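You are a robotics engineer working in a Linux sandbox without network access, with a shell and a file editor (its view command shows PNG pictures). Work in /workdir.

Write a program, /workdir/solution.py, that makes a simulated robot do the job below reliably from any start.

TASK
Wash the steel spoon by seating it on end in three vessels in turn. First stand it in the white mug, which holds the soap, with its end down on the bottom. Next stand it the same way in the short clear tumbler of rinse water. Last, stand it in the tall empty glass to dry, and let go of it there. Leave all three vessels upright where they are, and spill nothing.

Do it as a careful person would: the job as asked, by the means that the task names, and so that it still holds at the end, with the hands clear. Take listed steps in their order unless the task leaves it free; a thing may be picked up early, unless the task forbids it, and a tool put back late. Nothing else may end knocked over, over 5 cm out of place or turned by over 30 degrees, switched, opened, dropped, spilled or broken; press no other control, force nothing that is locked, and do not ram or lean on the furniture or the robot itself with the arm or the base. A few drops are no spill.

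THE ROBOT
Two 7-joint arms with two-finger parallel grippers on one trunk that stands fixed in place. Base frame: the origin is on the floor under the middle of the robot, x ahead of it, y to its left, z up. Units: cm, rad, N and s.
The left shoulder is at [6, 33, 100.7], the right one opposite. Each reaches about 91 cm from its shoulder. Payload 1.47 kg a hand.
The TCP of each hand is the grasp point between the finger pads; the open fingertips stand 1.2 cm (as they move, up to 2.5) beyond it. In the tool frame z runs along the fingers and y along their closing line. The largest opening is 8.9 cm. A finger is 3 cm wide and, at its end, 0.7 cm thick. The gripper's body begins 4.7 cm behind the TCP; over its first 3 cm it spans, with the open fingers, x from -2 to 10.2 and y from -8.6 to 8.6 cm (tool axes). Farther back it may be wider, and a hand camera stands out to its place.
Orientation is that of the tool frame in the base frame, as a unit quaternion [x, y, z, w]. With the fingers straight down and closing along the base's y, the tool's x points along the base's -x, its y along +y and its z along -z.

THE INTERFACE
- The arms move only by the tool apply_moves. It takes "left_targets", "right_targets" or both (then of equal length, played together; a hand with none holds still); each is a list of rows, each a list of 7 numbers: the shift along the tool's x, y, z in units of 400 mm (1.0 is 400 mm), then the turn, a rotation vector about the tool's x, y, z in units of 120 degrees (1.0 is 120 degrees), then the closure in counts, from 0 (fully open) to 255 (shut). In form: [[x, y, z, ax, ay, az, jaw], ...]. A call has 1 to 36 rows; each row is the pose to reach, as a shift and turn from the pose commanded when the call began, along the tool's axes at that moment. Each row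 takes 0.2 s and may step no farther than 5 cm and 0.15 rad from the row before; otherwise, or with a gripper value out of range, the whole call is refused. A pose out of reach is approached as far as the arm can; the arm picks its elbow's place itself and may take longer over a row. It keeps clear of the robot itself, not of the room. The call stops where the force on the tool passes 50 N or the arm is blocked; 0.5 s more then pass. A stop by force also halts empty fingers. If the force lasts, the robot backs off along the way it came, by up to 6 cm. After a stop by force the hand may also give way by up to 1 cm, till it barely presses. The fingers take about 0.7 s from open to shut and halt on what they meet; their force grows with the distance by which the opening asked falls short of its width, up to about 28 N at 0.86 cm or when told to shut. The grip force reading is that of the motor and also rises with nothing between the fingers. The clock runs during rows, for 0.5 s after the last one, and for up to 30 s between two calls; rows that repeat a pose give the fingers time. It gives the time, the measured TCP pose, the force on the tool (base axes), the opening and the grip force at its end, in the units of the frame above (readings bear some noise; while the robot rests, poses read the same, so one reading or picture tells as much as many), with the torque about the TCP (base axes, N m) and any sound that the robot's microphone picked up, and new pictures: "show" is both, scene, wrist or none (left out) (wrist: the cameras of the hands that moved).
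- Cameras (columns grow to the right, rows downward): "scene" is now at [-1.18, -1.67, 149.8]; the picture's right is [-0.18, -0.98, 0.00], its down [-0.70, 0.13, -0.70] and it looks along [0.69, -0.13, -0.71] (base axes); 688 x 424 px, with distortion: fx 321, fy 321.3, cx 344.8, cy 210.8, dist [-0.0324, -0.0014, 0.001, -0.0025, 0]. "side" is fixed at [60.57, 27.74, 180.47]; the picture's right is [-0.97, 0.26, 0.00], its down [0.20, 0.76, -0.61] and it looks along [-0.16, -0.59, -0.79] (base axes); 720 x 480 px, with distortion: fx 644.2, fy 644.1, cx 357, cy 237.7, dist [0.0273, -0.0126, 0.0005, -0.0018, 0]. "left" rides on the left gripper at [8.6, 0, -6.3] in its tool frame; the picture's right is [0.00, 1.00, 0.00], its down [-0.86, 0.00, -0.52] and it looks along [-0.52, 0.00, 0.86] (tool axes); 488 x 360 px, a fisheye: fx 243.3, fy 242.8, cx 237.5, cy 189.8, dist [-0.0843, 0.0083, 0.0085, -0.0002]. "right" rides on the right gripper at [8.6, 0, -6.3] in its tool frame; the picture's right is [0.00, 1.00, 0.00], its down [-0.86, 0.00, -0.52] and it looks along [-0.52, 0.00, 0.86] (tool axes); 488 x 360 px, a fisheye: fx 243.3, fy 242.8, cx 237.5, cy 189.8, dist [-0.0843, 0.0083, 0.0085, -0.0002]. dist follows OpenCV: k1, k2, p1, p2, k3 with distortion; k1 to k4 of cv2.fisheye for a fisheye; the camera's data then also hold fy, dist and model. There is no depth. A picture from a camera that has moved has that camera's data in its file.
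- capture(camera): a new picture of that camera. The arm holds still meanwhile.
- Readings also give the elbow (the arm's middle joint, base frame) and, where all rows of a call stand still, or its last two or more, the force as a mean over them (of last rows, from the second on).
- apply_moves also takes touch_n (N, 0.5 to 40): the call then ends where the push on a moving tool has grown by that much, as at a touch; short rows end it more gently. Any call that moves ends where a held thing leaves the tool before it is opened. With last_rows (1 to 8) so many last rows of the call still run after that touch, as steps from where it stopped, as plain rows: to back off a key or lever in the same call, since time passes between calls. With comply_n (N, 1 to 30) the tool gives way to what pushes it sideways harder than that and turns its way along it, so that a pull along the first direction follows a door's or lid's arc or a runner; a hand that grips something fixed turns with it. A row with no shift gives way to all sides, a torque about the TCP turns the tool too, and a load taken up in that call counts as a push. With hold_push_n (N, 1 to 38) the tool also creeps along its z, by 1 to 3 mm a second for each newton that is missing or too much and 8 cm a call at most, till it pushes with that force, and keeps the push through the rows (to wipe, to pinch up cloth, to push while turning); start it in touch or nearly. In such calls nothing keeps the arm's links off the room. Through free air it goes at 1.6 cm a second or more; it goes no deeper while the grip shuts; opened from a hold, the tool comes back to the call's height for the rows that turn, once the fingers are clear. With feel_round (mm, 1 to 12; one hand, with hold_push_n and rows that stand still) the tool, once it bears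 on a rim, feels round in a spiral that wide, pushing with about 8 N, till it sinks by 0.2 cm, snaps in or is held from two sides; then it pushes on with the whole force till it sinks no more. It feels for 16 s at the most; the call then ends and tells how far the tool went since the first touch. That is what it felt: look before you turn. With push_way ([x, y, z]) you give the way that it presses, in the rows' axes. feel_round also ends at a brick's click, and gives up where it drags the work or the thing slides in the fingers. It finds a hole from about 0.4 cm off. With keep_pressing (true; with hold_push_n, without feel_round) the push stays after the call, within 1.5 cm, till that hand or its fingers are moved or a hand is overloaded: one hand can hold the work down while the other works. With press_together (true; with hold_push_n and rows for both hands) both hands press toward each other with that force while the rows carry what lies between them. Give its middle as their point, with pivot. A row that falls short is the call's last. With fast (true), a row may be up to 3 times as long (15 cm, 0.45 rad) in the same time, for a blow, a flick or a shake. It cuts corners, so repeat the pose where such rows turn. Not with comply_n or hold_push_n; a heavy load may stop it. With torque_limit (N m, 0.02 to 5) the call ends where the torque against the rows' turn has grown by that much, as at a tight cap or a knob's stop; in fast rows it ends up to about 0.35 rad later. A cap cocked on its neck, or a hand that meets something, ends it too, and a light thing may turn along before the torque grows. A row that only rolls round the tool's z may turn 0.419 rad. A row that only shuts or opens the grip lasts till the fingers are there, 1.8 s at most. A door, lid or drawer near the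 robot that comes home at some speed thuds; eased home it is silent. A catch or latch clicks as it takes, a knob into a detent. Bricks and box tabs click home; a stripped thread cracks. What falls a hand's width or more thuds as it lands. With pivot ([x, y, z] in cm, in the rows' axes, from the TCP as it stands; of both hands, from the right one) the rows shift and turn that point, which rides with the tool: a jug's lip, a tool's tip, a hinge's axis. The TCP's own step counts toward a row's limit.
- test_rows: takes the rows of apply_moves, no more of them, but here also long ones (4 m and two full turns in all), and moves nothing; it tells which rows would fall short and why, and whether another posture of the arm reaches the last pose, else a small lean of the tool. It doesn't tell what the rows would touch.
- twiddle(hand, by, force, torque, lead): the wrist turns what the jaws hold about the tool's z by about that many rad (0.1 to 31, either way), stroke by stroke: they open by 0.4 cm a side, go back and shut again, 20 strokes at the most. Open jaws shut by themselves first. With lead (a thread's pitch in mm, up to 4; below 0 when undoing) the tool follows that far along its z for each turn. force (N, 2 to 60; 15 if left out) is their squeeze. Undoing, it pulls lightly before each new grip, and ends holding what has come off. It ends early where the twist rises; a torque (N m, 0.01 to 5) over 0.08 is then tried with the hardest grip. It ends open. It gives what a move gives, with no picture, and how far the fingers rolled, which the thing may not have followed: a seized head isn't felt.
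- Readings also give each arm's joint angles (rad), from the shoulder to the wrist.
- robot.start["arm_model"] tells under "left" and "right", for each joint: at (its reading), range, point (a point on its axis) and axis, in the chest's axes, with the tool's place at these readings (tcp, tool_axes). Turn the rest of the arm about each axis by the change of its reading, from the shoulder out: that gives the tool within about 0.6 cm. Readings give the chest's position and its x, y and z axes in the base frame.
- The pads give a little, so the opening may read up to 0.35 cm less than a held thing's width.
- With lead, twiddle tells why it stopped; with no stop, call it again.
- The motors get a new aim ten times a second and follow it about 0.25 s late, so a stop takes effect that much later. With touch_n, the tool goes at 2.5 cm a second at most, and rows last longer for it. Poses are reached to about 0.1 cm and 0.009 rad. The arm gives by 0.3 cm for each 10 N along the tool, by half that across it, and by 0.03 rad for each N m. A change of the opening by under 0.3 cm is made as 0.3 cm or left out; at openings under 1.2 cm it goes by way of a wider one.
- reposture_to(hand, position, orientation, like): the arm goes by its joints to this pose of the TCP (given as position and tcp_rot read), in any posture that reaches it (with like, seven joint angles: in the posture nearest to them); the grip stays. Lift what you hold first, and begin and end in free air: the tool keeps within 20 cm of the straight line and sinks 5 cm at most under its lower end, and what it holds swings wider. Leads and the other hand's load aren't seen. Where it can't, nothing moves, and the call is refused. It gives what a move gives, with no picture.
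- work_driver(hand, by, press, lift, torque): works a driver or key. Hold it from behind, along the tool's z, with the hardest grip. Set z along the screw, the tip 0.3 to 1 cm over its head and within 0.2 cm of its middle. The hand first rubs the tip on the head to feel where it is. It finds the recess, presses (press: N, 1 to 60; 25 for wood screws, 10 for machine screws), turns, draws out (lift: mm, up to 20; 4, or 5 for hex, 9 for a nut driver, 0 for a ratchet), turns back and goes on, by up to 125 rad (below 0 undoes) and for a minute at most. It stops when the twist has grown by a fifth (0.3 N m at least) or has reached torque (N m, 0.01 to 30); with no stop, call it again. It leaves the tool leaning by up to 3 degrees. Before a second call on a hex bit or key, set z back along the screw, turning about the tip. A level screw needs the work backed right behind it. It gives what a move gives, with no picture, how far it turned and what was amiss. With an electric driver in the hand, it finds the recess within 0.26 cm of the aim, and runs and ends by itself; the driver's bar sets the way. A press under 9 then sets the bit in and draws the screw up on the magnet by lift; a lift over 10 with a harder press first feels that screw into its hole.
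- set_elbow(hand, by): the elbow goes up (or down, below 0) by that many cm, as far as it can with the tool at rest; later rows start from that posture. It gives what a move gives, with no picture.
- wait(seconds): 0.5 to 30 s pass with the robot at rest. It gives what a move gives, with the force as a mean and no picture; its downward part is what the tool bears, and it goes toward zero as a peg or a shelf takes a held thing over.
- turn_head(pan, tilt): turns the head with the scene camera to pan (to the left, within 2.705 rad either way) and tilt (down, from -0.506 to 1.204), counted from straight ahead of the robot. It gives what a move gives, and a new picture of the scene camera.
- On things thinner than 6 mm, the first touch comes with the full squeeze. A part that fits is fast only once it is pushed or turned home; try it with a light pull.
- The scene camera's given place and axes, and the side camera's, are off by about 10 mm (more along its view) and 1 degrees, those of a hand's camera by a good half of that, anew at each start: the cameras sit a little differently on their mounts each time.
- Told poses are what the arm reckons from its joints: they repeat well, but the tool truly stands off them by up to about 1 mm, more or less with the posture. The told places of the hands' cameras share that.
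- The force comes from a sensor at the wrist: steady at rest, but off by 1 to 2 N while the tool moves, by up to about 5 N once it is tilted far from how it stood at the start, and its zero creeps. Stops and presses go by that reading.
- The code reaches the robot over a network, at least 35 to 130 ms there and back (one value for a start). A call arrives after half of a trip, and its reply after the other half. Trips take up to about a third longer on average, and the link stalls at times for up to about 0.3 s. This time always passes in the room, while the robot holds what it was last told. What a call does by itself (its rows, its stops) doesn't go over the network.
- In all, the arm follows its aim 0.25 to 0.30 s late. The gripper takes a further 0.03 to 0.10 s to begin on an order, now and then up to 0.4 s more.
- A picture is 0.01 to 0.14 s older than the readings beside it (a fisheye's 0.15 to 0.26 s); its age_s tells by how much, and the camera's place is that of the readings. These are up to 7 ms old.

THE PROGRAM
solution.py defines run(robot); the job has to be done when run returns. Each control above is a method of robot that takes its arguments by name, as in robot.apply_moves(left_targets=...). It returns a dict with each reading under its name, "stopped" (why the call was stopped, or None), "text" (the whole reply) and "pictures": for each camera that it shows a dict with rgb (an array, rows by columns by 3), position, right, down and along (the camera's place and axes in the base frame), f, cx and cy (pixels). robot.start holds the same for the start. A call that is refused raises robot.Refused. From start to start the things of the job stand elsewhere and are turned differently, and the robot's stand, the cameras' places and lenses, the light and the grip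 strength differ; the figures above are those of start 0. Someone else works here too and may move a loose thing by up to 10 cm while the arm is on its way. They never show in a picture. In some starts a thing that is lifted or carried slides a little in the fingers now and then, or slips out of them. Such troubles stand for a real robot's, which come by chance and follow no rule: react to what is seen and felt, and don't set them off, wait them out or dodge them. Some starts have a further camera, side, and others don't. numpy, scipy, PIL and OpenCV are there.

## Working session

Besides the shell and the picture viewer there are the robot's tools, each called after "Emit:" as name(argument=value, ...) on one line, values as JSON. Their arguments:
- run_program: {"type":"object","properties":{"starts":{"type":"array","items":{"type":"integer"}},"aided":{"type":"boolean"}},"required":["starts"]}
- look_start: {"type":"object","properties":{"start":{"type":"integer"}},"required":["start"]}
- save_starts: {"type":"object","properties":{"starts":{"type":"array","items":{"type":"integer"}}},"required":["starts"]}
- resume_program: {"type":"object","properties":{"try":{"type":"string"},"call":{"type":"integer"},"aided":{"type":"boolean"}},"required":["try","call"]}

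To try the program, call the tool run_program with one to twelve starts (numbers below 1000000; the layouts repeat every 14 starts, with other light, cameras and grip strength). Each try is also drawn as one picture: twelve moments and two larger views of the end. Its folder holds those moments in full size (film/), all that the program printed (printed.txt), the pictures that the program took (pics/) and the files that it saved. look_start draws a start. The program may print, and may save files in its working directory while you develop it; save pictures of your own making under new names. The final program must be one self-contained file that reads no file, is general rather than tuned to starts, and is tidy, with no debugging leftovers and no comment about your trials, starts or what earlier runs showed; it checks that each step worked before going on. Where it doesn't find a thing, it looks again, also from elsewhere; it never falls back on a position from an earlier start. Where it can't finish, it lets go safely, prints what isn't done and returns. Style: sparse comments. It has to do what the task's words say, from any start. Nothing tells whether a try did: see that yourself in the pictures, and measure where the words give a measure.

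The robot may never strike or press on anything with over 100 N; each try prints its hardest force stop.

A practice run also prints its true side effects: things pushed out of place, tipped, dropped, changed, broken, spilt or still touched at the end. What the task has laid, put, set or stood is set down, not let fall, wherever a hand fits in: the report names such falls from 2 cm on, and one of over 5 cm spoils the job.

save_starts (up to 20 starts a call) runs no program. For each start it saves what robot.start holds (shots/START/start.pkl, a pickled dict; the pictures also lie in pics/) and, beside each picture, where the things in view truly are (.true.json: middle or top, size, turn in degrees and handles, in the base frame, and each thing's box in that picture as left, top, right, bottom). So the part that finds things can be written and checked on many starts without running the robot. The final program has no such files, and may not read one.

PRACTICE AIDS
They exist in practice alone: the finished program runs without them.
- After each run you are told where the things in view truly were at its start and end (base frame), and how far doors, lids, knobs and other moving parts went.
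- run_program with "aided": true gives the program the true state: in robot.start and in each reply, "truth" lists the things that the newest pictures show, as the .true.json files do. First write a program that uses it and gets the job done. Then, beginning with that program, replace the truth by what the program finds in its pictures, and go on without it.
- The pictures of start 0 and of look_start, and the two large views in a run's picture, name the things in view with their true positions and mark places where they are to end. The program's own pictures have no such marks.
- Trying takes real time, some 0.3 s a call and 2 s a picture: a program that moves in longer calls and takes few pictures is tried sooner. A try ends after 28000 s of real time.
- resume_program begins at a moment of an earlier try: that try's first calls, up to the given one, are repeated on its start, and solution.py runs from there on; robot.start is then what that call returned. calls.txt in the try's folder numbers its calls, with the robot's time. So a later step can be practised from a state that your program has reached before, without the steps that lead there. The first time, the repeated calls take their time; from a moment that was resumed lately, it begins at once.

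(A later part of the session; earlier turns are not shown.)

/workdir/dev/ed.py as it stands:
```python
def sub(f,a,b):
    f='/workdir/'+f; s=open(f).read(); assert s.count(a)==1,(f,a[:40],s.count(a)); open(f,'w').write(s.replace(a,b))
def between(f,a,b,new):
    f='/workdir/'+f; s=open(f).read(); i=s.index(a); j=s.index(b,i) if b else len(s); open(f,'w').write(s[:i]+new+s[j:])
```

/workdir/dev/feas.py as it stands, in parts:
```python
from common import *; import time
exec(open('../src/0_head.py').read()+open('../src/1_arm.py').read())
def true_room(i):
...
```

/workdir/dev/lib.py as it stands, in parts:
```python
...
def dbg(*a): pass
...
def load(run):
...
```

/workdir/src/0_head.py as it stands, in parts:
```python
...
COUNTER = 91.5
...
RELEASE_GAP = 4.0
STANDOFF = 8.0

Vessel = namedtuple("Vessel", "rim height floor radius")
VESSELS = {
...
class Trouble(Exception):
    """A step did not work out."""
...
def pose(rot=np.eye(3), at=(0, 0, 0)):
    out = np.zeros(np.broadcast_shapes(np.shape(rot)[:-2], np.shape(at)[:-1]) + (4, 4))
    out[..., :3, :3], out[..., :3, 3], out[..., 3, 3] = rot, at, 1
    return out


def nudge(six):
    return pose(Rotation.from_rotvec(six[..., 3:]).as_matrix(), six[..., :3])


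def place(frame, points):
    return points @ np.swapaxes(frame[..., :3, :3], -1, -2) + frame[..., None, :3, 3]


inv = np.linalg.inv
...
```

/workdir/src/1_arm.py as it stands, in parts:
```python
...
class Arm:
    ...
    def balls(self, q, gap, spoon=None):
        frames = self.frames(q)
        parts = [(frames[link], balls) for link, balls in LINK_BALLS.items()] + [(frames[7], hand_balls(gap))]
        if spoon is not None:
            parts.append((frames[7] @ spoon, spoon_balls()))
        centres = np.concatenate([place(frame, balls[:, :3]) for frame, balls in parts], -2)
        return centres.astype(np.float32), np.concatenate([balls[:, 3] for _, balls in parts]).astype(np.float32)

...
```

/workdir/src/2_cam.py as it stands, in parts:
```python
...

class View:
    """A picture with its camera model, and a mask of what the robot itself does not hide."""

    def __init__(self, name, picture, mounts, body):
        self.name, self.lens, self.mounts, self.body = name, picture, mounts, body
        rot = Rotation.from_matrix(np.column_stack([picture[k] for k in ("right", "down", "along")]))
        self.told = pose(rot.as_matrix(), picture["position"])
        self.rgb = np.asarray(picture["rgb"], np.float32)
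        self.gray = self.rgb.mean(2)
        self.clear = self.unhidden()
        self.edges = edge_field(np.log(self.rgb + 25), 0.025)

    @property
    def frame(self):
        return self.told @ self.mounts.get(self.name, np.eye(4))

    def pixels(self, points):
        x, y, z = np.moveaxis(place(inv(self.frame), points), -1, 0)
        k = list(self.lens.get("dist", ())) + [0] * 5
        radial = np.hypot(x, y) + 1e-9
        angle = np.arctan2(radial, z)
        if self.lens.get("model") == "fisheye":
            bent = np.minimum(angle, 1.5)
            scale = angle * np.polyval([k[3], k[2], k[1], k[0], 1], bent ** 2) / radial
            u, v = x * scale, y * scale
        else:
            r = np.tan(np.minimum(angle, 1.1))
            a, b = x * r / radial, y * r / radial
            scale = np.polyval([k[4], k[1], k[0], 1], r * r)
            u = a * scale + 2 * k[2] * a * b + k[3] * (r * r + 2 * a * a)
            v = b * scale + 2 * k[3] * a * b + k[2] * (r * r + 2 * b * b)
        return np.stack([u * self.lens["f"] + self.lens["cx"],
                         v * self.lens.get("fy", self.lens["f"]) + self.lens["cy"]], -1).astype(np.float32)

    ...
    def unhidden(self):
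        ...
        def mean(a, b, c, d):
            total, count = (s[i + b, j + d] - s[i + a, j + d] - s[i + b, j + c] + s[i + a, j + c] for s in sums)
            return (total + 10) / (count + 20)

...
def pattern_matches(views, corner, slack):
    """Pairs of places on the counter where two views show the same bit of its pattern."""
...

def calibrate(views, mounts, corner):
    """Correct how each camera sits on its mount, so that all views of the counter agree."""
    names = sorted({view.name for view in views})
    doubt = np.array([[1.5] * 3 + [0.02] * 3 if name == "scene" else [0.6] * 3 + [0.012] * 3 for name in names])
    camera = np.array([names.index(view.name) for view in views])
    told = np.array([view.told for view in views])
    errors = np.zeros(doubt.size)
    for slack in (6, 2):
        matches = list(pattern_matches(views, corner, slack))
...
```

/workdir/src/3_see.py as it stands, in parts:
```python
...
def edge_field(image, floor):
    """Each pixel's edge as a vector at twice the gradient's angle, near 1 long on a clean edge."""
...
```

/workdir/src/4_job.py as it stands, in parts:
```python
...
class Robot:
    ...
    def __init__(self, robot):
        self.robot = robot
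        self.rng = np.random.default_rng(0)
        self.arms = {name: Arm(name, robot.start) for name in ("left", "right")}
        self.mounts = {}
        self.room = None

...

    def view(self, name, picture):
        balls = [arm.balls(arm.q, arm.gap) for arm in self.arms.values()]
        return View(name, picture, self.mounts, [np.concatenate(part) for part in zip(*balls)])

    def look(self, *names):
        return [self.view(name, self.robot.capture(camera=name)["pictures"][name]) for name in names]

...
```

```bash
cd /workdir; cat src/5_wash.py
```

```text
class Washer(Robot):
    """The steps of the job."""

    def __init__(self, robot):
        super().__init__(robot)
        self.todo = list(VESSELS)
        self.lying = None

    @property
    def holder(self):
        return next((arm for arm in self.arms.values() if arm.spoon is not None), None)

    # choosing

    def dip_options(self, arm, name, grip, other=None):
        """The best spoon pose in a vessel, the posture above it and the cost."""
        vessel = VESSELS[name]
        spoons, lean = stood(self.room.vessels[name], vessel)
        gap = RELEASE_GAP if name == list(VESSELS)[-1] else 0.5
        q, index, cost = self.room.options(arm, spoons @ grip, gap, Z * hover(vessel), other=other)
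        if len(q) == 0:
            return None, None, np.inf
        best = np.argmin(cost + lean[index])
        return spoons[index[best]], q[best], cost[best] + lean[index[best]]

    def dipping_grips(self):
        """The grips on the handle's end with which each arm serves all vessels, and their costs."""
        grips = {name: [] for name in self.arms}
        for arm, slant, camera in product(self.arms.values(), (20, 30, 40, 50), (-1, 1)):
            pair = [flat_grip(1.6, np.radians(slant), side, camera) for side in (-1, 1)]
            cost = max(self.dip_options(arm, name, pair[0])[2] for name in self.todo)
            if np.isfinite(cost):
                grips[arm.name] += [(grip, cost + 0.015 * (50 - slant) + 0.3 * (camera < 0)) for grip in pair]
        if not any(grips.values()):
            raise Trouble("neither arm reaches all vessels")
        return grips

    @staticmethod
    def onward_cost(held, grips):
        return min([cost + crowding(grip_room(held, grip)) for grip, cost in grips], default=np.inf)

    def pick_plan(self, grips):
        picks = list(product((6.5, 7.5, 8.5, 9.5, 10.5), np.radians([-42, -33, -24, -12, 0, 12, 24, 33, 42]), (-1, 1)))
        tools = level(self.lying) @ np.array([edge_grip(*pick) for pick in picks])
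        held = inv(self.lying) @ tools
        plans = []
        for arm in self.arms.values():
            q, index, cost = self.room.options(arm, tools, PICKING_GAP, 8 * Z)
            least, which = cheapest(index, cost, len(tools))
            for i in np.nonzero(np.isfinite(least))[0]:
                onward = min(self.onward_cost(held[i], grips[self.other(arm).name]),
                             5 + 3 * (not grips[arm.name]) + self.onward_cost(held[i], BETWEEN_GRIPS))
                total = least[i] + onward + 0.25 * abs(picks[i][0] - 8.5) + 0.5 * abs(abs(picks[i][1]) - 0.3)
                plans.append((total, arm, tools[i], q[which[i]]))
        if not plans:
            raise Trouble("no hand can get at the spoon")
        dbg("pick", *min(plans, key=lambda plan: plan[0])[:1])
        return min(plans, key=lambda plan: plan[0])[1:]

    def meeting(self, giver, grips):
        """A grip for the other hand, and postures in which both meet above the counter."""
        taker, count = self.other(giver), 1500
        grips = [(grip, cost + crowding(grip_room(inv(giver.spoon), grip))) for grip, cost in grips]
        grips = sorted((g for g in grips if g[1] < 50), key=lambda g: g[1])[:4]
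        middle = self.rng.uniform((9, 10, 9), (28, 36, 26), (count, 3))
        rots = Rotation.random(count, self.rng).as_matrix()
        spoons = pose(rots, place(self.room.corner, middle) - rots @ spoon_point(10.0))
        tools = spoons @ inv(giver.spoon)
        q, index, cost = self.room.options(giver, tools, PASSING_GAP, spoon=giver.spoon)
        least, which = cheapest(index, cost, count)
        to_vessel = norm(place(self.room.corner, middle)[:, None, :2] - list(self.room.vessels.values()), axis=2)
        least += 0.06 * middle[:, 2] + 0.1 * np.maximum(11 - to_vessel.min(1), 0)
        least += 0.08 * np.maximum(16 - middle[:, 0], 0) + 0.4 * tools[:, 2, 2]
        top = np.argsort(least)[:min(150, np.isfinite(least).sum())]
        plans = []
        for grip, extra in grips if len(top) else []:
            reach = spoons[top] @ grip
            q_taker, index, cost = self.room.options(taker, reach, PASSING_GAP, -STANDOFF * reach[:, :3, 2])
            cost += least[top][index] + extra
            plans += [(cost[k], grip, q[which[top[index[k]]]], q_taker[k]) for k in np.argsort(cost)[:150]]
        if not plans:
            return None
        cost, grip, q_giver, q_taker = (np.array(column) for column in zip(*plans))
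        gone, leaves = giver.shifted(q_giver, -STANDOFF * giver.frames(q_giver)[7][:, :3, 2])
        near, _ = taker.shifted(q_taker, STANDOFF * taker.frames(q_taker)[7][:, :3, 2])
        room = self.room.clearance(giver, gone, PASSING_GAP)
        for pair in ((q_giver, q_taker), (q_giver, near), (gone, near)):
            (first, radii), (second, _) = giver.balls(pair[0], PASSING_GAP), taker.balls(pair[1], PASSING_GAP)
            for a, b in ((first, second), (second, first)):
                room = np.minimum(room, (ball_distance(a, b, radii) - radii)[:, :LINK_COUNT].min(1) - 3)
        cost += crowding(np.where(leaves, room, -1))
        best = np.argmin(cost)
        dbg("meeting", cost[best], place(inv(self.room.corner) @ giver.frames(q_giver[best])[7] @ giver.spoon, spoon_point(np.array([0, 18.9]))).ravel())
        return (grip[best], q_giver[best], q_taker[best]) if cost[best] < 50 else None

    # doing

    def check_hold(self, arm):
        if arm.gap < 0.06:
            raise SpoonLost("the fingers are empty")

    def pick_up(self):
        arm, tool, q = self.pick_plan(self.dipping_grips())
        dbg("picker", arm.name, (inv(self.lying) @ tool)[:3, 2:].T.ravel())
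        self.make_way(self.other(arm), arm, q)
        self.grip(arm, PICKING_GAP)
        self.go(arm, q)
        grip = inv(level(self.lying)) @ tool
        if not self.spoon_still_there():
            return
        tool = level(self.lying) @ grip
        self.slide(arm, pose(at=8 * Z) @ tool)
        if not self.slide(arm, pose(at=0.6 * Z) @ tool, step=0.5, touch_n=4):
            self.slide(arm, pose(at=-0.6 * Z) @ tool, step=0.08, touch_n=2.5)
        height = arm.tool[2, 3] - tool[2, 3]
        dbg("touched", height)
        if height < 0.4 and self.spoon_still_there():
            self.shift(arm, 0.06 * Z)
            self.grip(arm, 0)
            if 0.2 < arm.gap < 1.8:
                arm.spoon = inv(arm.tool) @ self.lying
            else:
                self.grip(arm, PICKING_GAP)
        dbg("gap", arm.gap)
        self.lying = None
        self.slide(arm, pose(at=8 * Z) @ tool, step=0.6)
        if arm.spoon is None:
            raise Trouble("the fingers missed the spoon")
        self.check_hold(arm)

    def hand_over(self, giver, grip, q_giver, q_taker):
        taker = self.other(giver)
        self.grip(taker, PASSING_GAP)
        self.make_way(taker, giver, q_giver)
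        self.go(giver, q_giver)
        self.go(taker, q_taker)
        self.see_held(giver)
        if grip_room(inv(giver.spoon), grip) < -0.3:
            raise Trouble("the spoon has shifted in the fingers")
        tool = giver.tool @ giver.spoon @ grip
        self.slide(taker, tool @ pose(at=-5 * Z))
        if not self.slide(taker, tool, step=0.5, touch_n=4):
            self.grip(taker, 1.5, 0)
        dbg("taken", taker.gap, giver.gap, taker.force, (inv(tool) @ taker.tool)[:3, 3])
        if not 0.06 < taker.gap < 1.8:
            self.grip(taker, PASSING_GAP)
            self.shift(taker, -STANDOFF * taker.tool[:3, 2])
            raise Trouble("the second hand missed the spoon")
        taker.spoon, giver.spoon = inv(taker.tool) @ giver.tool @ giver.spoon, None
        self.grip(giver, PASSING_GAP - 0.8)
        self.shift(giver, -STANDOFF * giver.tool[:3, 2], step=1.0)
        self.check_hold(taker)

    def regrip(self):
        """Pass the spoon on: to a grip for dipping if there is one, else to a grip in between."""
        giver, grips = self.holder, self.dipping_grips()
        between = [(grip, cost + min(self.onward_cost(grip, grips[giver.name]), 20)) for grip, cost in BETWEEN_GRIPS]
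        for choice in (grips[self.other(giver).name],) * 2 + (between,):
            plan = self.meeting(giver, choice)
            if plan:
                return self.hand_over(giver, *plan)
        raise Trouble("the hands cannot meet")

    def make_way(self, arm, mover, goal):
        """Send an arm to where it watches the counter, if it is near the other's goal."""
        avoid = mover.balls(goal, mover.gap, mover.spoon)
        centres, radii = arm.balls(arm.q, arm.gap)
        if (ball_distance(centres, *avoid) - radii).min() < 6:
            self.watch(arm, LOOKOUT[arm.name], avoid)

    def stand_by(self, arm):
        self.watch(arm, LOOKOUT[arm.name])

    def dip(self, name):
        """Lower the spoon into a vessel until its tip bears on the bottom."""
        arm, vessel = self.holder, VESSELS[name]
        spoon, q, cost = self.dip_options(arm, name, inv(arm.spoon))
        dbg("dip", name, cost, q)
        bowl = place(spoon, spoon_point(np.array([14.0])))[0] + hover(vessel) * Z
        self.observe(self.other(arm), bowl, spoon[:3, 2], arm.balls(q, arm.gap))
        self.go(arm, q)
        before = self.room.vessels[name]
        if not self.vessel_still_there(name, self.see_held(arm)):
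            return
        tool = pose(at=(*(self.room.vessels[name] - before), 0)) @ spoon @ inv(arm.spoon)
        above = pose(at=hover(vessel) * Z) @ tool
        self.slide(arm, above)
        touched = (self.slide(arm, pose(at=1.5 * Z) @ tool, step=0.45, touch_n=2.0)
                   or self.slide(arm, pose(at=-1.5 * Z) @ tool, step=0.12, touch_n=1.5))
        height = arm.tool[2, 3] - tool[2, 3]
        dbg("bottom", height, touched[:20], arm.force)
        if touched and -0.7 < height < 0.9:
            self.call("wait", seconds=2.0)
            self.report()
            self.check_hold(arm)
            self.todo.remove(name)
            if not self.todo:
                return self.let_go(arm)
        self.slide(arm, above, step=1.0)

    def let_go(self, arm):
        arm.spoon = None
        self.grip(arm, *np.linspace(0.8, RELEASE_GAP, 8))
        self.shift(arm, 4 * Z - 3 * arm.tool[:3, 2], step=0.5)
        self.shift(arm, 6 * Z)
        self.look("scene", "left", "right")

    def wash(self):
        self.find_room()
        self.survey()
        for _ in range(9):
            try:
                arm = self.holder
                if not self.todo:
                    break
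                if arm is None:
                    self.find_things()
                    self.pick_up()
                elif (inv(arm.spoon)[0, 3] > 3.5
                      or self.dip_options(arm, self.todo[0], inv(arm.spoon))[0] is None):
                    self.regrip()
                else:
                    self.dip(self.todo[0])
            except SpoonLost as trouble:
                print(trouble)
                for arm in self.arms.values():
                    arm.spoon = None
            except Trouble as trouble:
                print(trouble)
        for arm in self.arms.values():
            self.stand_by(arm)
        self.look("left", "right", "scene")
        print("left to do:", self.todo)


def run(robot):
    Washer(robot).wash()
```

```bash
cd /workdir/dev; cat aided.py rec.py dry.py lib.py ed.py e19.py
```

```text
class Washer(Washer):
    def survey(self):
        V=[]
        for h in ('left','right'):
            for s in SURVEY[h]+[LOOKOUT[h]]:
                self.watch(self.arms[h],s); V+=self.look(h)
        V+=self.look('scene'); calibrate(V,self.mounts,self.room.corner)
        self.room.corner,_=find_corner(V[:-1],self.room.corner,5,np.linspace(-.08,.08,17),.25)
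    def find_things(self):
        self.look('scene','left','right'); T=self.robot.truth; R=self.room; R.clutter=[]
        for n in VESSELS:
            c=np.array(T[n]['centre'][:2]); a=np.radians(T[n]['yaw']); d=np.array([np.cos(a),np.sin(a)])
            if n=='mug': c=c-1.85*d; R.clutter.append((*(c+5.7*d),2,1,9))
            R.vessels[n]=c
        for x,y,r,f,t in ((55.6,19.5,12.4,0,10.6),(59.6,6.2,4.5,7.5,10),(80.3,16.5,13,0,14),(81.2,-28,3.3,0,21),(88,-12,2.5,0,10)): R.clutter.append((*R.point(x-42,y+38,0)[:2],r,f,t))
        self.lying=pose(turn(2,np.radians(T['spoon']['yaw'])),[*T['spoon']['centre'][:2],91.5])@pose(at=(-9.45,0,0))
    def spoon_still_there(self):
        old=self.lying; self.call('wait',seconds=.5); self.find_things(); note('lying',old=old); return norm(old-self.lying)<1
    def vessel_still_there(self,name,views):
        old=self.room.vessels[name]; T=self.robot.truth[name]; a=np.radians(T['yaw'])
        self.room.vessels[name]=np.array(T['centre'][:2])-(name=='mug')*1.85*np.array([np.cos(a),np.sin(a)]); return norm(old-self.room.vessels[name])<1
    def see_held(self,arm):
        S=arm.tool@arm.spoon; ray=place(S,spoon_point(np.array([9.])))[0]-(self.other(arm).tool@HAND_CAMERA)[:3,3]
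        d=unit(np.cross(ray,S[:3,0])); ds=np.array([3.5*d+Z,-3.5*d+Z,2*Z])
        q,ok=arm.shifted(np.tile(arm.q,(3,1)),ds); room=np.where(ok,self.room.clearance(arm,q,arm.gap,arm.spoon,self.other(arm)),-9)
        d=ds[np.argmax(np.minimum(room,[3,3,0]))]; home=arm.aim
        self.shift(arm,d); self.look('scene','left','right'); self.slide(arm,home)
        V=self.look('scene','left','right'); self.check_hold(arm); self.tell(arm); note('held',arm=arm.name,spoon=arm.spoon); return V
    def tell(self,arm):
        t=self.robot.truth['spoon']; dbg('truth in model',place(inv(arm.tool@arm.spoon),np.array([t['centre'],t['handles'][0]])).ravel()-[9.45,0,.9,6.85,0,.8],t['foot_top_z'],arm.gap)
    def report(self):
        self.look('scene','left','right'); self.tell(self.holder); note('bottom',arm=self.holder.name,spoon=self.holder.spoon)


import pickle as _pk, time as _time, traceback as _tb
class _Rec:
    def __init__(s,r):
        s.r=r; s.start=r.start; s.Refused=r.Refused; s.log=[('start',{},r.start)]; s.truth={t['name']:t for t in r.start.get('truth',[])}
    def __getattr__(s,n):
        def f(**k):
            try: r=getattr(s.r,n)(**k)
            except s.r.Refused as e:
                print('REFUSED',len(s.log),n,str(e)[:300]); raise
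            s.log.append((n,k,r)); s.truth.update({t['name']:t for t in r.get('truth',[])})
            if n=='reposture_to':
                d=np.array(r[k['hand']+'_joint angles'])-k['like']
                if np.abs(d).max()>.25: print('  posture off',len(s.log)-1,d.round(2),np.round(k['like'],2))
            odd=[l for l in r['text'].split('\n') if not l.startswith(('left_','right_','chest','head','time','taken')) and 'joints allow' not in l and 'as much as was asked' not in l]
            if odd: print('  !',len(s.log)-1,n,r.get('time'),odd)
            return r
        return f
_run=run
_REC=None
def dbg(*a):
    print('[%d]'%(len(_REC.log)-1),*[np.round(x,2) if isinstance(x,(np.ndarray,float,np.floating)) else x for x in a])
def note(tag,**k): _REC.notes.append((len(_REC.log)-1,tag,k))
def run(robot):
    global _REC
    np.set_printoptions(suppress=True,linewidth=200)
    _REC=r=_Rec(robot); r.notes=[]; t=_time.time(); c=_time.process_time()
    import io,contextlib
    buf=io.StringIO()
    try:
        with contextlib.redirect_stdout(buf): _run(r)
    finally:
        _pk.dump((r.log,r.notes),open('log.pkl','wb')); open('out.txt','w').write(buf.getvalue())
        print('\n'.join(l[:200] for l in buf.getvalue().split('\n') if l and not l.startswith('['))[-900:]); print('real %.0f cpu %.0f'%(_time.time()-t,_time.process_time()-c))
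# kinematic stand-in, to catch plain errors before a real try
import sys; from common import *
src=open('../solution.py').read(); exec(src[:src.index('import pickle as _pk')])
def dbg(*a): print(*[np.round(x,2) if isinstance(x,(np.ndarray,float,np.floating)) else x for x in a])
def note(*a,**k): pass
np.set_printoptions(suppress=True,linewidth=200)
class Sim:
    class Refused(Exception): pass
    def __init__(s,i):
        s.start=start(i); s.r=dict(s.start); s.truth=truth(i); s.A={h:Arm(h,s.start) for h in ('left','right')}; s.n=0
    def put(s,h,q):
        T=s.A[h].frames(np.array(q))[7]; s.r.update({h+'_joint angles':list(q),h+'_position':T[:3,3],h+'_tcp_rot':Rotation.from_matrix(T[:3,:3]).as_quat(),'stopped':None}); s.A[h].read(s.r); s.n+=1
    def reposture_to(s,hand,like,**k): s.put(hand,like); return s.r
    def wait(s,**k): s.r['stopped']=None; return s.r
    turn_head=wait
    def capture(s,camera): return s.start
    def apply_moves(s,touch_n=None,**k):
        (key,rows),=k.items(); h=key.split('_')[0]; a=s.A[h]; row=np.array(rows[-1],float); stop=touch_n in (1.5,2.5)
        T=a.tool@nudge(np.r_[row[:3]*40,row[3:6]*np.radians(120)]*(.5 if stop else 1))
        q,ok=a.shifted(a.q[None],T[:3,3]-a.tool[:3,3]); s.put(h,q[0]); s.r[h+'_finger_gap']=max(.3,8.9*(1-row[6]/255)); s.r['stopped']='touch' if stop else None
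        if not ok[0]: print('SHORT',q)
        return s.r
Washer.survey=lambda s:None; Washer.tell=lambda *a:None; Washer.look=lambda *a:[]
import time
for i in map(int,sys.argv[1:]):
    t=time.time(); S=Sim(i); print('=====',i); run(S); print(S.n,time.time()-t)
from common import *; from show import grid; import time,os
np.set_printoptions(suppress=True,linewidth=200,precision=2)
exec(''.join(open(f).read() for f in sorted(glob.glob('/workdir/src/[0-9]_*.py'))))
def dbg(*a): pass
def note(*a,**k): pass
class Fake:
    def __init__(s,st): s.start=st
def load(run):
    log,notes=pickle.load(open(glob.glob(f'/workdir/runs/{run}/log.pkl')[0],'rb'))
    J=Robot(Fake(log[0][2])); V=[]; T={}
    for n,(name,k,r) in enumerate(log):
        if 'left_position' in r:
            for a in J.arms.values(): a.read(r)
        T={**T,**{t['name']:t for t in r.get('truth',[])}}
        if name=='capture':
            v=J.view(k['camera'],r['pictures'][k['camera']]); v.n=n; v.T=T; v.tools={h:a.tool for h,a in J.arms.items()}; V.append(v)
    J.i=int(run.split('start')[1]); J.room=Room(pose(at=off(J.i)+[42,-38,91.5])); J.log=log; J.notes=notes
    return J,V
def u8(a): return np.ascontiguousarray(np.clip(a,0,255).astype(np.uint8)[...,::-1] if a.ndim==3 else cv2.cvtColor(np.clip(a,0,255).astype(np.uint8),cv2.COLOR_GRAY2BGR))
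def loadc(run,n=10):
    J,V=load(run); f=f'/workdir/dev/cal_{run}.pkl'
    if os.path.exists(f):
        J.mounts.update(pickle.load(open(f,'rb')))
    else: calibrate(V[:n],J.mounts,J.room.corner); pickle.dump(J.mounts,open(f,'wb'))
    for v in V: v.clear=v.unhidden()
    return J,V
def tpos(T,n):
    c=np.array(T[n]['centre'][:2]); a=np.radians(T[n]['yaw'])
    return c-(n=='mug')*1.85*np.array([np.cos(a),np.sin(a)])
def tspoon(T): return pose(turn(2,np.radians(T['spoon']['yaw'])),[*T['spoon']['centre'][:2],91.5])@pose(at=(-9.45,0,0))
RUNS=['007_start%d'%i for i in (0,1,2,4,5,6,7,8,11,12,13,17)]
def crop(v,img,c,size,out=320):
    uv=v.pixels(c[None])[0]; w=int(np.clip(size/v.grain(c),80,400))
    M=np.float32([[out/w,0,out/2-uv[0]*out/w],[0,out/w,out/2-uv[1]*out/w]]); return cv2.warpAffine(img,M,(out,out),flags=cv2.INTER_CUBIC),M
def sub(f,a,b):
    f='/workdir/'+f; s=open(f).read(); assert s.count(a)==1,(f,a[:40],s.count(a)); open(f,'w').write(s.replace(a,b))
def between(f,a,b,new):
    f='/workdir/'+f; s=open(f).read(); i=s.index(a); j=s.index(b,i) if b else len(s); open(f,'w').write(s[:i]+new+s[j:])
from lib import *
for run in ('007_start4','007_start11','007_start6','007_start12'):
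    J,V=loadc(run); views=V[:9]; told=np.array([v.told for v in views]); cam=np.array([v.name=='right' for v in views])*1
    Q=[np.array([r for _,_,r in J.log[:v.n] if 'left_position' in r][-1][v.name+'_joint angles']) for v in views]
    m=list(pattern_matches(views,J.room.corner,2)); which=np.array([x[:2] for x in m]); P=np.array([x[2:] for x in m]); rays=place(inv(np.array([v.frame for v in views]))[which],P[...,None,:])
    def mis(F):
        F=F[which]; eye=F[...,:3,3]; ray=place(F,rays)[...,0,:]-eye
        hit=eye[...,:2]+ray[...,:2]*(COUNTER-eye[...,2:])/ray[...,2:]; return (hit[:,0]-hit[:,1]).ravel()/.12
    d0=np.array([.6]*3+[.012]*3); M=lambda x:nudge(x[:12].reshape(2,6)*d0)[cam]
    def A(x): return np.r_[mis(told@M(x)@nudge(x[12:].reshape(-1,6)*([.1]*3+[.003]*3))),.5*x]
    def B(x): return np.r_[mis(np.array([J.arms[v.name].frames(q+.002*x[12:].reshape(2,7)[c])[7]@inv(J.arms[v.name].frames(q)[7]) for v,q,c in zip(views,Q,cam)])@told@M(x)),.5*x]
    for f,n in ((A,66),(B,26)):
        r=least_squares(f,least_squares(f,np.zeros(n),loss='soft_l1').x,loss='cauchy'); print(run,'%.3f'%(.12*np.median(abs(r.fun))),*(r.x[:12].reshape(2,6)*d0*[1,1,1,57,57,57]),r.x[12:] if n==26 else r.x[12:].reshape(-1,6).std(0))
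    print(np.array([np.degrees(Rotation.from_matrix((inv(v.tools[v.name]@HAND_CAMERA)@v.told)[:3,:3]).as_rotvec()) for v in views]).std(0))
```

```bash
cd /workdir; ls; ls runs; ls runs/007_start0 runs/007_start0/pics | head -80; cat dev/common.py dev/show.py; cat runs/007_start0/out.txt
```

```text
dev
pics
runs
shots
solution.py
src
start0
002_start9
003_start9
004_start9
005_start0
005_start13
005_start3
005_start9
006_start1
006_start10
006_start3
006_start9
007_start0
007_start1
007_start11
007_start12
007_start13
007_start17
007_start2
007_start4
007_start5
007_start6
007_start7
007_start8
runs/007_start0:
calls.txt
film
film.png
log.pkl
out.txt
pics
printed.txt
solution.py

runs/007_start0/pics:
000_left.json
000_left.png
000_right.json
000_right.png
000_scene.json
000_scene.png
000_side.json
000_side.png
001_scene.json
001_scene.png
004_left.json
004_left.png
008_left.json
008_left.png
011_left.json
011_left.png
015_left.json
015_left.png
019_left.json
019_left.png
023_right.json
023_right.png
029_right.json
029_right.png
033_right.json
033_right.png
041_right.json
041_right.png
042_scene.json
042_scene.png
043_scene.json
043_scene.png
044_left.json
044_left.png
045_right.json
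045_right.png
059_scene.json
059_scene.png
060_left.json
060_left.png
061_right.json
061_right.png
067_scene.json
067_scene.png
068_left.json
068_left.png
069_right.json
069_right.png
087_scene.json
087_scene.png
088_left.json
088_left.png
089_right.json
089_right.png
091_scene.json
091_scene.png
092_left.json
092_left.png
093_right.json
093_right.png
110_scene.json
110_scene.png
111_left.json
111_left.png
112_right.json
112_right.png
114_scene.json
114_scene.png
115_left.json
import json,glob,pickle,numpy as np
def truth(i):
    T={}
    for f in glob.glob(f'/workdir/shots/{i}/pics/*.true.json'):
        for t in json.load(open(f))['things']: T[t['name']]=t
    return T
def start(i): return pickle.load(open(f'/workdir/shots/{i}/start.pkl','rb'))
import cv2
def project(p,X):
    X=np.asarray(X,float)
    R=np.array([p['right'],p['down'],p['along']]); c=(X-np.array(p['position']))@R.T
    d=p['dist']
    if p['model']=='fisheye':
        r=np.hypot(c[...,0],c[...,1])+1e-9; t=np.arctan2(r,c[...,2]); t2=t*t
        s=t*(1+t2*(d[0]+t2*(d[1]+t2*(d[2]+t2*d[3]))))/r
        x,y=c[...,0]*s,c[...,1]*s
    else:
        z=np.maximum(c[...,2],1e-3); a,b=c[...,0]/z,c[...,1]/z; r2=np.minimum(a*a+b*b,3)
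        k=1+r2*(d[0]+r2*(d[1]+r2*d[4]))
        x=a*k+2*d[2]*a*b+d[3]*(r2+2*a*a); y=b*k+d[2]*(r2+2*b*b)+2*d[3]*a*b
    return np.stack([x*p['f']+p['cx'],y*p['fy']+p['cy']],-1)
def ray(p,uv):
    K=np.array([[p['f'],0,p['cx']],[0,p['fy'],p['cy']],[0,0,1.]]); uv=np.array(uv,float).reshape(-1,1,2)
    n=(cv2.fisheye.undistortPoints(uv,K,np.array(p['dist'],float)) if p['model']=='fisheye' else cv2.undistortPoints(uv,K,np.array(p['dist'],float))).reshape(-1,2)
    d=np.c_[n,np.ones(len(n))]@np.array([p['right'],p['down'],p['along']]); return d/np.linalg.norm(d,axis=1,keepdims=True)
def onplane(p,uv,z,ax=2):
    d=ray(p,uv); o=np.array(p['position']); return o+d*((z-o[ax])/d[:,ax])[:,None]
OFF={0:(0,0),1:(0,-5),2:(5,0),3:(15,25),4:(-5,-5),5:(0,0),6:(0,-5),7:(0,0),8:(5,-5),9:(0,-5),10:(5,0),11:(0,0),12:(0,0),13:(-5,-5)}
def off(i): return np.array([*OFF[i%14],0.])
def rect(p,z,x0,x1,y0,y1,s):
    xs=np.arange(x1,x0,-s); ys=np.arange(y1,y0,-s)
    X=np.stack([*np.meshgrid(xs,ys,indexing='ij'),np.full((len(xs),len(ys)),z)],-1)
    uv=project(p,X).astype(np.float32)
    return cv2.remap(p['rgb'],uv[...,0],uv[...,1],cv2.INTER_CUBIC)
def tri(obs):
    A=np.zeros((3,3));b=np.zeros(3);L=[]
    for i,c,uv in obs:
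        p=start(i)['pictures'][c]; d=ray(p,uv)[0]; o=p['position']-off(i); M=np.eye(3)-np.outer(d,d); A+=M;b+=M@o;L.append((M,o))
    X=np.linalg.solve(A,b); return X.round(1),[round(float(np.linalg.norm(M@(X-o))),1) for M,o in L]
import sys; from common import *
def grid(ims,n):
    H=max(i.shape[0] for i in ims);W=max(i.shape[1] for i in ims)
    ims=[cv2.copyMakeBorder(i,0,H-i.shape[0],0,W-i.shape[1],0) for i in ims]
    while len(ims)%n: ims.append(ims[0]*0)
    return np.vstack([np.hstack(ims[i:i+n]) for i in range(0,len(ims),n)])
def pics(run,cam,tags=None):
    L=pickle.load(open(glob.glob(f'/workdir/runs/{run}*/log.pkl')[0],'rb'))
    return [(t,r['pictures'][cam]) for t,r in L if cam in r['pictures'] and (tags is None or t in tags)]
  posture off 32 [-1.33 -1.55  2.25 -0.48  1.75 -2.31 -1.93] [ 2.69  1.16 -2.58  2.37  0.61  1.08  1.44]
[38] pick 3.88
[38] picker left [ 0.54 -0.   -0.84  7.4  -0.    2.91]
[54] touched 0.05
[60] gap 0.89
[61] meeting 4.28 [10.65 36.38 13.8  20.87 20.98  9.7 ]
[78] truth in model [-0.13  0.04 -0.15 -0.13  0.06  0.05] [98.8, 107.7] 0.89
[81] taken 0.35 0.89 [-1.8  0.  -0.3] [-0.03  0.09 -0.05]
[83] dip mug 0.39 [ 0.05 -0.55  0.42  2.26 -1.04  1.15 -1.6 ]
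[98] truth in model [ 0.16 -0.7   0.35  0.17 -0.62  0.16] [103.2, 122.3] 0.27
[101] bottom -0.09 stopped in row 17 (r [ 0.4 -0.5  0.8]
[105] truth in model [ 0.26 -0.7   0.48  0.26 -0.63  0.3 ] [92.1, 111.1] 0.27
[106] dip tumbler 0.1 [ 0.06 -0.42  0.71  2.1  -0.99  1.17 -1.57]
[119] truth in model [ 0.26 -0.77  0.45  0.27 -0.69  0.21] [102.8, 121.9] 0.27
[122] bottom -0.08 stopped in row 17 (r [ 0.1 -0.1  0.6]
[126] truth in model [ 0.26 -0.71  0.45  0.27 -0.6   0.27] [92.6, 111.6] 0.27
[127] dip tall glass 0.87 [-0.93 -0.3   0.99  1.86 -0.86  0.58 -1.96]
[140] truth in model [ 0.21 -0.72  0.48  0.22 -0.65  0.22] [108.6, 127.7] 0.27
[143] bottom -0.07 stopped in row 16 (r [ 1.2 -0.1  0.6]
[147] truth in model [ 0.28 -0.65  0.52  0.29 -0.72  0.25] [92.6, 111.6] 0.24
left to do: []
```

View /workdir/start0/pics/000_scene.png

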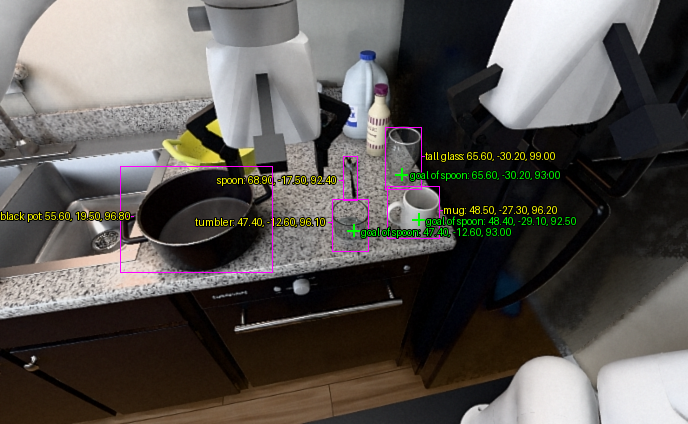

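```bash
cd /workdir/dev; cat > p1.py <<'EOF'
from ed import *
between('src/2_cam.py','class View:','    def pixels','''class View:
    """A picture with its camera model, and a mask of what the robot itself does not hide."""

    def __init__(self, name, picture, arms, errors):
        self.name, self.lens, self.errors = name, picture, errors
        rot = Rotation.from_matrix(np.column_stack([picture[k] for k in ("right", "down", "along")]))
        self.told = pose(rot.as_matrix(), picture["position"])
        self.body = [np.concatenate(part) for part in zip(*(arm.balls(arm.q, arm.gap) for arm in arms.values()))]
        # How a likely error of the mount (six columns) or of a joint (seven) moves the camera.
        self.play = np.eye(6, 13) * np.repeat((1.5, 0.02) if name == "scene" else (0.6, 0.012), 3)[:, None]
        for i, link in enumerate(arms[name].frames(arms[name].q)[:7] if name in arms else ()):
            axis, at = (inv(self.told) @ link)[:3, [2 - i % 2, 3]].T
            self.play[:, 6 + i] = 0.002 * np.concatenate([np.cross(at, axis), axis])
        self.rgb = np.asarray(picture["rgb"], np.float32)
        self.gray = self.rgb.mean(2)
        self.clear = self.unhidden()
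        self.edges = edge_field(np.log(self.rgb + 25), 0.025)

    @property
    def frame(self):
        return self.told @ nudge(self.play @ self.errors[CAMERAS.index(self.name)])

''')
between('src/2_cam.py','def calibrate',None,'''def calibrate(views, errors, corner):
    """Fit the errors of the cameras' mounts and arms, so that all views of the counter agree."""
    camera = [CAMERAS.index(view.name) for view in views]
    told, play = np.array([view.told for view in views]), np.array([view.play for view in views])
    for slack in (6, 2):
        matches = list(pattern_matches(views, corner, slack))
        if len(matches) < 30:
            raise Trouble("the pictures of the counter do not match")
        which = np.array([m[:2] for m in matches])
        undo = inv(np.array([view.frame for view in views]))[which]
        rays = place(undo, np.array([m[2:] for m in matches])[..., None, :])

        def misfit(trial):
            frames = (told @ nudge(np.einsum("nij,nj->ni", play, trial.reshape(errors.shape)[camera])))[which]
            eye = frames[..., :3, 3]
            ray = place(frames, rays)[..., 0, :] - eye
            hit = eye[..., :2] + ray[..., :2] * (COUNTER - eye[..., 2:]) / ray[..., 2:]
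            return np.concatenate([(hit[:, 0] - hit[:, 1]).ravel() / 0.12, 0.5 * trial])

        for loss in ("soft_l1", "cauchy"):
            result = least_squares(misfit, errors.flatten(), loss=loss)
            errors.flat = result.x
    dbg("calibration", len(matches), 0.12 * np.median(np.abs(result.fun)), np.abs(errors).max(1))
    for view in views:
        view.clear = view.unhidden()


''')
sub('src/0_head.py','STANDOFF = 8.0\n','STANDOFF = 8.0\nCAMERAS = ("scene", "left", "right")\n')
sub('src/4_job.py','self.mounts = {}','self.errors = np.zeros((len(CAMERAS), 13))')
between('src/4_job.py','    def view(self','    def look','''    def view(self, name, picture):
        return View(name, picture, self.arms, self.errors)

''')
sub('dev/lib.py',"J.mounts.update(pickle.load(open(f,'rb')))","J.errors[:]=pickle.load(open(f,'rb'))")
sub('dev/lib.py',"calibrate(V[:n],J.mounts,J.room.corner); pickle.dump(J.mounts,open(f,'wb'))","calibrate(V[:n],J.errors,J.room.corner); pickle.dump(J.errors,open(f,'wb'))")
sub('dev/aided.py','self.mounts','self.errors')
EOF
python3 p1.py; rm -f cal_*.pkl; cat e13.py e14.py e11.py e15.py
```

```text
from lib import *
for run in RUNS+['006_start9','006_start10','006_start3']:
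    J,V=loadc(run); W=V[:10]; T={t['name']:t for t in J.log[0][2]['truth']}; T={**V[9].T,**T}; t=time.time(); out=[]
    for r,h,names in ((3.85,9.35,('mug','tumbler')),(3.85,14.9,('tall glass',))):
        for at,s in find_rings(W,J.room.corner,r,h,4)[:len(names)+1]:
            n=min(names,key=lambda n:norm(tpos(T,n)-at)); e=at-tpos(T,n)
            b=[]
            for v in W:
                g,seen=v.sample(v.gray,ring(at,r,h)[None]); st,ss=v.sample(v.gray,sheet(J.room.corner,(0,0),(40,40),.5))
                b+=list(g[seen>0]/np.median(st[ss>0]))
            out.append(f'{n[:3]} {e} {s:.2f} b{np.median(b):.2f}' if norm(e)<1.5 else f'x {s:.2f}')
    print(run[9:],' | '.join(out),'%.1fs'%(time.time()-t))
from lib import *
import lib; lib.dbg=lambda *a: print(*a,end=' ')
rng=np.random.default_rng(0)
HR={n:[] for n in VESSELS}
for run in RUNS+['006_start9','006_start10','006_start3']:
    J,V=loadc(run); W=V[:10]; T={t['name']:t for t in J.log[0][2]['truth']}; T={**V[9].T,**T}; t=time.time()
    S,sc=find_lying(W,J.room.corner,rng); D=inv(tspoon(T))@S
    print(run[9:],'%.2f'%sc,along_spoon(D,9.)-spoon_point(9.),Rotation.from_matrix(D[:3,:3]).as_rotvec(),'%.1fs'%(time.time()-t))
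    for n,v in VESSELS.items():
        HR[n].append([[fit_ring(W[:9],tpos(T,n),r,v.height+dh,.45)[1] for r in (3.6,3.75,3.9,4.05)] for dh in (-.4,-.2,0,.2,.4)])
for n in HR: print(n); print(np.mean(HR[n],0))
from lib import *
import sys
ims=[]; rng=np.random.default_rng(0); R={}
for run in sys.argv[2:] or RUNS:
    J,V=loadc(run); H=[x for x in J.notes if x[1]=='held']
    for n,tag,k in H[:4]:
        W=[v for v in V if n-7<v.n<=n]; h=k['arm']
        for a,b in zip(W[:3],W[3:]):
            if a.name!=h: keep_changes(a,b)
        shots=[(v,v.tools[h]) for v in W]; t=time.time()
        S,sc=fit_held(shots,k['spoon'],rng); t=time.time()-t; S2,sc2=fit_held(shots,k['spoon']@nudge(np.array([1,0,0,0,0,0.])),rng)
        T=W[-1].T['spoon']; ends=spoon_point(np.array([1.,18]))
        per=[spoon_support([s],S[None],[None]) for s in shots[3:]]
        print(run[9:],n,h[0],'%.2f %.2f'%(sc,sc2),'rep',norm(place(S,ends)-place(S2,ends),axis=1),'truth',place(inv(W[-1].tools[h]@S),np.array([T['centre'],T['handles'][0]])).ravel()-[9.45,0,.9,6.85,0,.8],' '.join('%.2f/%.0f'%(a[0]/(b[0]+1),b[0]) for a,b in per),'%.1fs'%t)
        R[run,n]=S
        if n in (H[0][0],H[1][0]):
            for v in W[3:]:
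                F=v.tools[h]@S; im,M=crop(v,u8(255*(v.rgb/255)**.7),place(F,spoon_point(np.array([9.])))[0],24)
                for p in v.pixels(spoon_outline(F[None],v.frame[:3,3]))[0]: cv2.circle(im,tuple((M@[*p,1]).round().astype(int).tolist()),1,(0,0,255),-1)
                ims.append(im)
cv2.imwrite(sys.argv[1],grid(ims[:24],6)); pickle.dump(R,open('held.pkl','wb'))
from lib import *
import lib; lib.dbg=lambda *a: print(a[1],end=' ')
rng=np.random.default_rng(0)
for run in RUNS:
    J,V=loadc(run)
    for n,tag,k in J.notes:
        W=[v for v in V if n-3<v.n<=n]; T=W[-1].T
        if tag=='lying':
            S0,s0=fit_lying(W,tspoon(T),rng)
            S,sc=find_lying(W,J.room.corner,rng); D=inv(tspoon(T))@S0
            print(run[9:],n,'%.2f %.2f apart %.1f'%(s0,sc,apart(S,S0)),along_spoon(D,9.)-spoon_point(9.),Rotation.from_matrix(D[:3,:3]).as_rotvec())
        if tag=='bottom':
            tip=along_spoon(W[0].tools[k['arm']]@k['spoon'],18.)[:2]; T={t['name']:t for t in J.log[0][2]['truth']}; name=min(VESSELS,key=lambda m:norm(tpos(T,m)-tip)); ve=VESSELS[name]; p=tpos(T,name)
            at,s=fit_ring(W,p,ve.rim,ve.height)
            false=[fit_ring(W,p+(turn(2,rng.uniform(0,7))@X)[:2]*rng.uniform(1.6,10),ve.rim,ve.height)[1] for _ in range(40)]
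            print('    ',name,at-p,'%.2f'%s,np.array([fit_ring([v],p,ve.rim,ve.height)[1] for v in W]),'false %.2f'%max(false),'others',np.array([fit_ring(W,tpos(T,m),VESSELS[m].rim,VESSELS[m].height)[1] for m in VESSELS if m!=name]))
```

```bash
cd /workdir/dev; sed -i 's/(3.85,14.9,/(3.75,15,/' e13.py; time python3 e13.py; time python3 e11.py /tmp/h.png 007_start0 007_start4 007_start5 007_start11 007_start12 007_start17
```

```text
0 mug [ 0.16 -0.26] 0.80 b1.11 | tum [0.2 0. ] 0.70 b0.63 | mug [0.06 1.09] 0.29 b1.25 | tal [ 0.2 -0.1] 0.80 b0.83 | tal [-0.05  1.1 ] 0.33 b0.64 0.7s
1 mug [ 0.07 -0.21] 0.75 b1.07 | tum [0.1  0.05] 0.65 b0.65 | x 0.25 | tal [ 0.05 -0.1 ] 0.81 b0.82 | tal [-0.4   1.05] 0.36 b0.58 0.7s
2 mug [-0.05 -0.42] 0.79 b0.90 | tum [-0.2  0.1] 0.69 b0.61 | mug [-0.65  0.58] 0.29 b1.12 | tal [-0.3  -0.05] 0.61 b1.12 | x 0.11 0.7s
4 mug [ 0.15 -0.18] 0.82 b1.01 | tum [0.1 0. ] 0.71 b0.62 | x 0.24 | tal [ 0.05 -0.1 ] 0.80 b0.94 | tal [ 0.3  -1.15] 0.36 b0.29 0.6s
5 mug [-0.   -0.35] 0.83 b1.01 | tum [-0.05  0.1 ] 0.70 b0.52 | x 0.26 | tal [-0.15  0.  ] 0.67 b1.27 | x 0.14 0.5s
6 mug [-0.06 -0.37] 0.80 b0.98 | tum [-0.05 -0.05] 0.70 b0.63 | x 0.29 | tal [-0.1 -0.2] 0.65 b1.04 | x 0.10 0.6s
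7 mug [ 0.06 -0.18] 0.80 b0.94 | tum [-0.05  0.2 ] 0.66 b0.65 | x 0.28 | tal [-0.2  0.1] 0.48 b1.14 | x 0.15 0.5s
8 mug [-0.07 -0.42] 0.75 b1.03 | tum [-0.05  0.  ] 0.68 b0.61 | x 0.24 | tal [-0.2  -0.15] 0.67 b1.16 | x 0.10 0.5s
11 mug [ 0.04 -0.35] 0.76 b0.98 | tum [-0.1   0.05] 0.66 b0.62 | x 0.29 | tal [-0.15  0.  ] 0.56 b1.12 | x 0.16 0.6s
12 mug [ 0.1  -0.28] 0.84 b0.97 | tum [-0.05  0.05] 0.71 b0.60 | x 0.27 | tal [-0.05  0.  ] 0.66 b1.20 | x 0.12 0.5s
13 mug [ 0.04 -0.23] 0.75 b1.07 | tum [0.  0.1] 0.59 b0.25 | mug [-0.41  0.77] 0.29 b1.16 | tal [-0.15 -0.05] 0.64 b1.15 | x 0.10 0.5s
17 mug [-0.11 -0.36] 0.80 b1.02 | tum [-0.05  0.  ] 0.69 b0.57 | x 0.23 | tal [-0.2  -0.15] 0.69 b1.12 | x 0.18 0.5s
9 mug [ 0.12 -0.24] 0.79 b0.93 | tum [0.  0.2] 0.65 b0.64 | mug [-0.18  1.06] 0.26 b1.21 | tal [ 0.2  -0.05] 0.78 b0.83 | tal [0.1 1.2] 0.35 b0.64 0.5s
10 mug [-0.06 -0.38] 0.73 b1.12 | tum [ 0.  -0.1] 0.65 b0.67 | x 0.28 | tal [-0.25 -0.2 ] 0.65 b1.16 | x 0.14 0.5s
3 mug [ 0.19 -0.26] 0.78 b0.98 | tum [0.05 0.15] 0.66 b0.65 | mug [-0.31  1.04] 0.24 b1.22 | tal [0. 0.] 0.64 b1.04 | tal [-0.55  1.  ] 0.29 b0.87 0.5s
0 78 l 0.52 0.53 rep [0.21 0.05] truth [-0.04 -0.09  0.02 -0.03 -0.11  0.02] 0.50/33 0.61/43 0.62/49 0.4s
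0 98 r 0.66 0.64 rep [0.09 0.03] truth [-0.12  0.03 -0.05 -0.13 -0.03  0.02] 0.00/0 0.67/57 0.83/30 0.4s
0 119 r 0.70 0.69 rep [0.07 0.11] truth [-0.16 -0.09 -0.05 -0.18 -0.05  0.  ] 0.00/0 0.85/58 0.68/30 0.3s
0 140 r 0.56 0.55 rep [0.06 0.09] truth [-0.12  0.02 -0.03 -0.13 -0.05 -0.03] 0.22/22 0.74/58 0.73/29 0.3s
4 77 l 0.45 0.45 rep [0.03 0.04] truth [-0.16 -0.07 -0.21 -0.23 -0.08 -0.09] 0.35/17 0.52/37 0.56/43 0.3s
4 99 r 0.52 0.52 rep [0.06 0.05] truth [ 0.11  0.45 -0.01  0.11  0.66  0.09] 0.00/2 0.56/51 0.76/31 0.3s
4 120 r 0.59 0.59 rep [0.09 0.1 ] truth [0.04 0.04 0.02 0.03 0.03 0.02] 0.34/28 0.61/56 0.76/30 0.3s
4 141 r 0.63 0.63 rep [0.16 0.15] truth [-0.19  0.11 -0.02 -0.19 -0.02  0.02] 0.00/0 0.65/56 0.77/30 0.3s
5 103 l 0.40 0.40 rep [0.03 0.03] truth [ 0.22  0.    0.03  0.19 -0.03  0.05] 0.27/17 0.44/26 0.38/53 0.4s
5 124 r 0.58 0.58 rep [0.05 0.07] truth [0.23 0.34 0.02 0.13 0.37 0.1 ] 0.42/40 0.72/53 0.66/52 0.3s
5 145 r 0.52 0.53 rep [0.07 0.13] truth [-0.27  0.17  0.   -0.27  0.14  0.02] 0.51/43 0.68/56 0.42/54 0.3s
5 166 r 0.49 0.49 rep [0.06 0.07] truth [0.14 0.12 0.07 0.14 0.13 0.06] 0.27/27 0.77/55 0.44/52 0.3s
11 85 l 0.48 0.48 rep [0.17 0.22] truth [ 0.08 -0.16 -0.14  0.   -0.17 -0.06] 0.41/48 0.49/30 0.54/56 0.3s
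11 105 l 0.42 0.42 rep [0.01 0.02] truth [-0.44 -0.04 -0.09 -0.46 -0.12  0.02] 0.29/50 0.57/28 0.32/56 0.4s
11 122 l 0.47 0.47 rep [0.02 0.03] truth [-0.09  0.04 -0.02 -0.09  0.02  0.09] 0.43/47 0.65/29 0.45/56 0.4s
11 142 l 0.50 0.50 rep [0.03 0.04] truth [ 0.21 -0.15 -0.    0.16 -0.18  0.06] 0.44/32 0.80/30 0.33/55 0.4s
12 69 r 0.44 0.44 rep [0.04 0.07] truth [ 0.08 -0.06  0.03  0.04 -0.05  0.12] 0.43/45 0.35/48 0.67/32 0.3s
12 91 l 0.66 0.67 rep [0.25 0.13] truth [-0.26 -0.2   0.01 -0.26 -0.12  0.07] 0.46/10 0.71/34 0.80/54 0.3s
12 115 l 0.73 0.73 rep [0.1  0.12] truth [ 0.06  0.12 -0.01 -0.05  0.15  0.02] 0.00/0 0.72/32 0.81/56 0.3s
12 138 l 0.58 0.58 rep [0.23 0.15] truth [-0.38  0.   -0.13 -0.38  0.14 -0.05] 0.56/25 0.72/33 0.59/55 0.3s
17 78 l 0.56 0.56 rep [0.03 0.07] truth [ 0.01 -0.07  0.17  0.   -0.11  0.22] 0.36/25 0.82/29 0.49/49 0.3s
17 99 r 0.62 0.62 rep [0.18 0.04] truth [-0.13 -0.02 -0.13 -0.24 -0.01  0.02] 0.38/11 0.70/58 0.69/38 0.3s
17 120 r 0.60 0.60 rep [0.05 0.08] truth [ 0.06 -0.04  0.01  0.05 -0.15  0.05] 0.09/2 0.60/58 0.72/32 0.3s
17 144 r 0.56 0.56 rep [0.07 0.07] truth [-0.17  0.09  0.09 -0.21  0.14  0.05] 0.24/3 0.52/60 0.68/33 0.4s
real	1m3.320s
user	1m9.151s
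sys	0m1.479s

real	0m31.131s
user	0m30.827s
sys	0m0.492s
```

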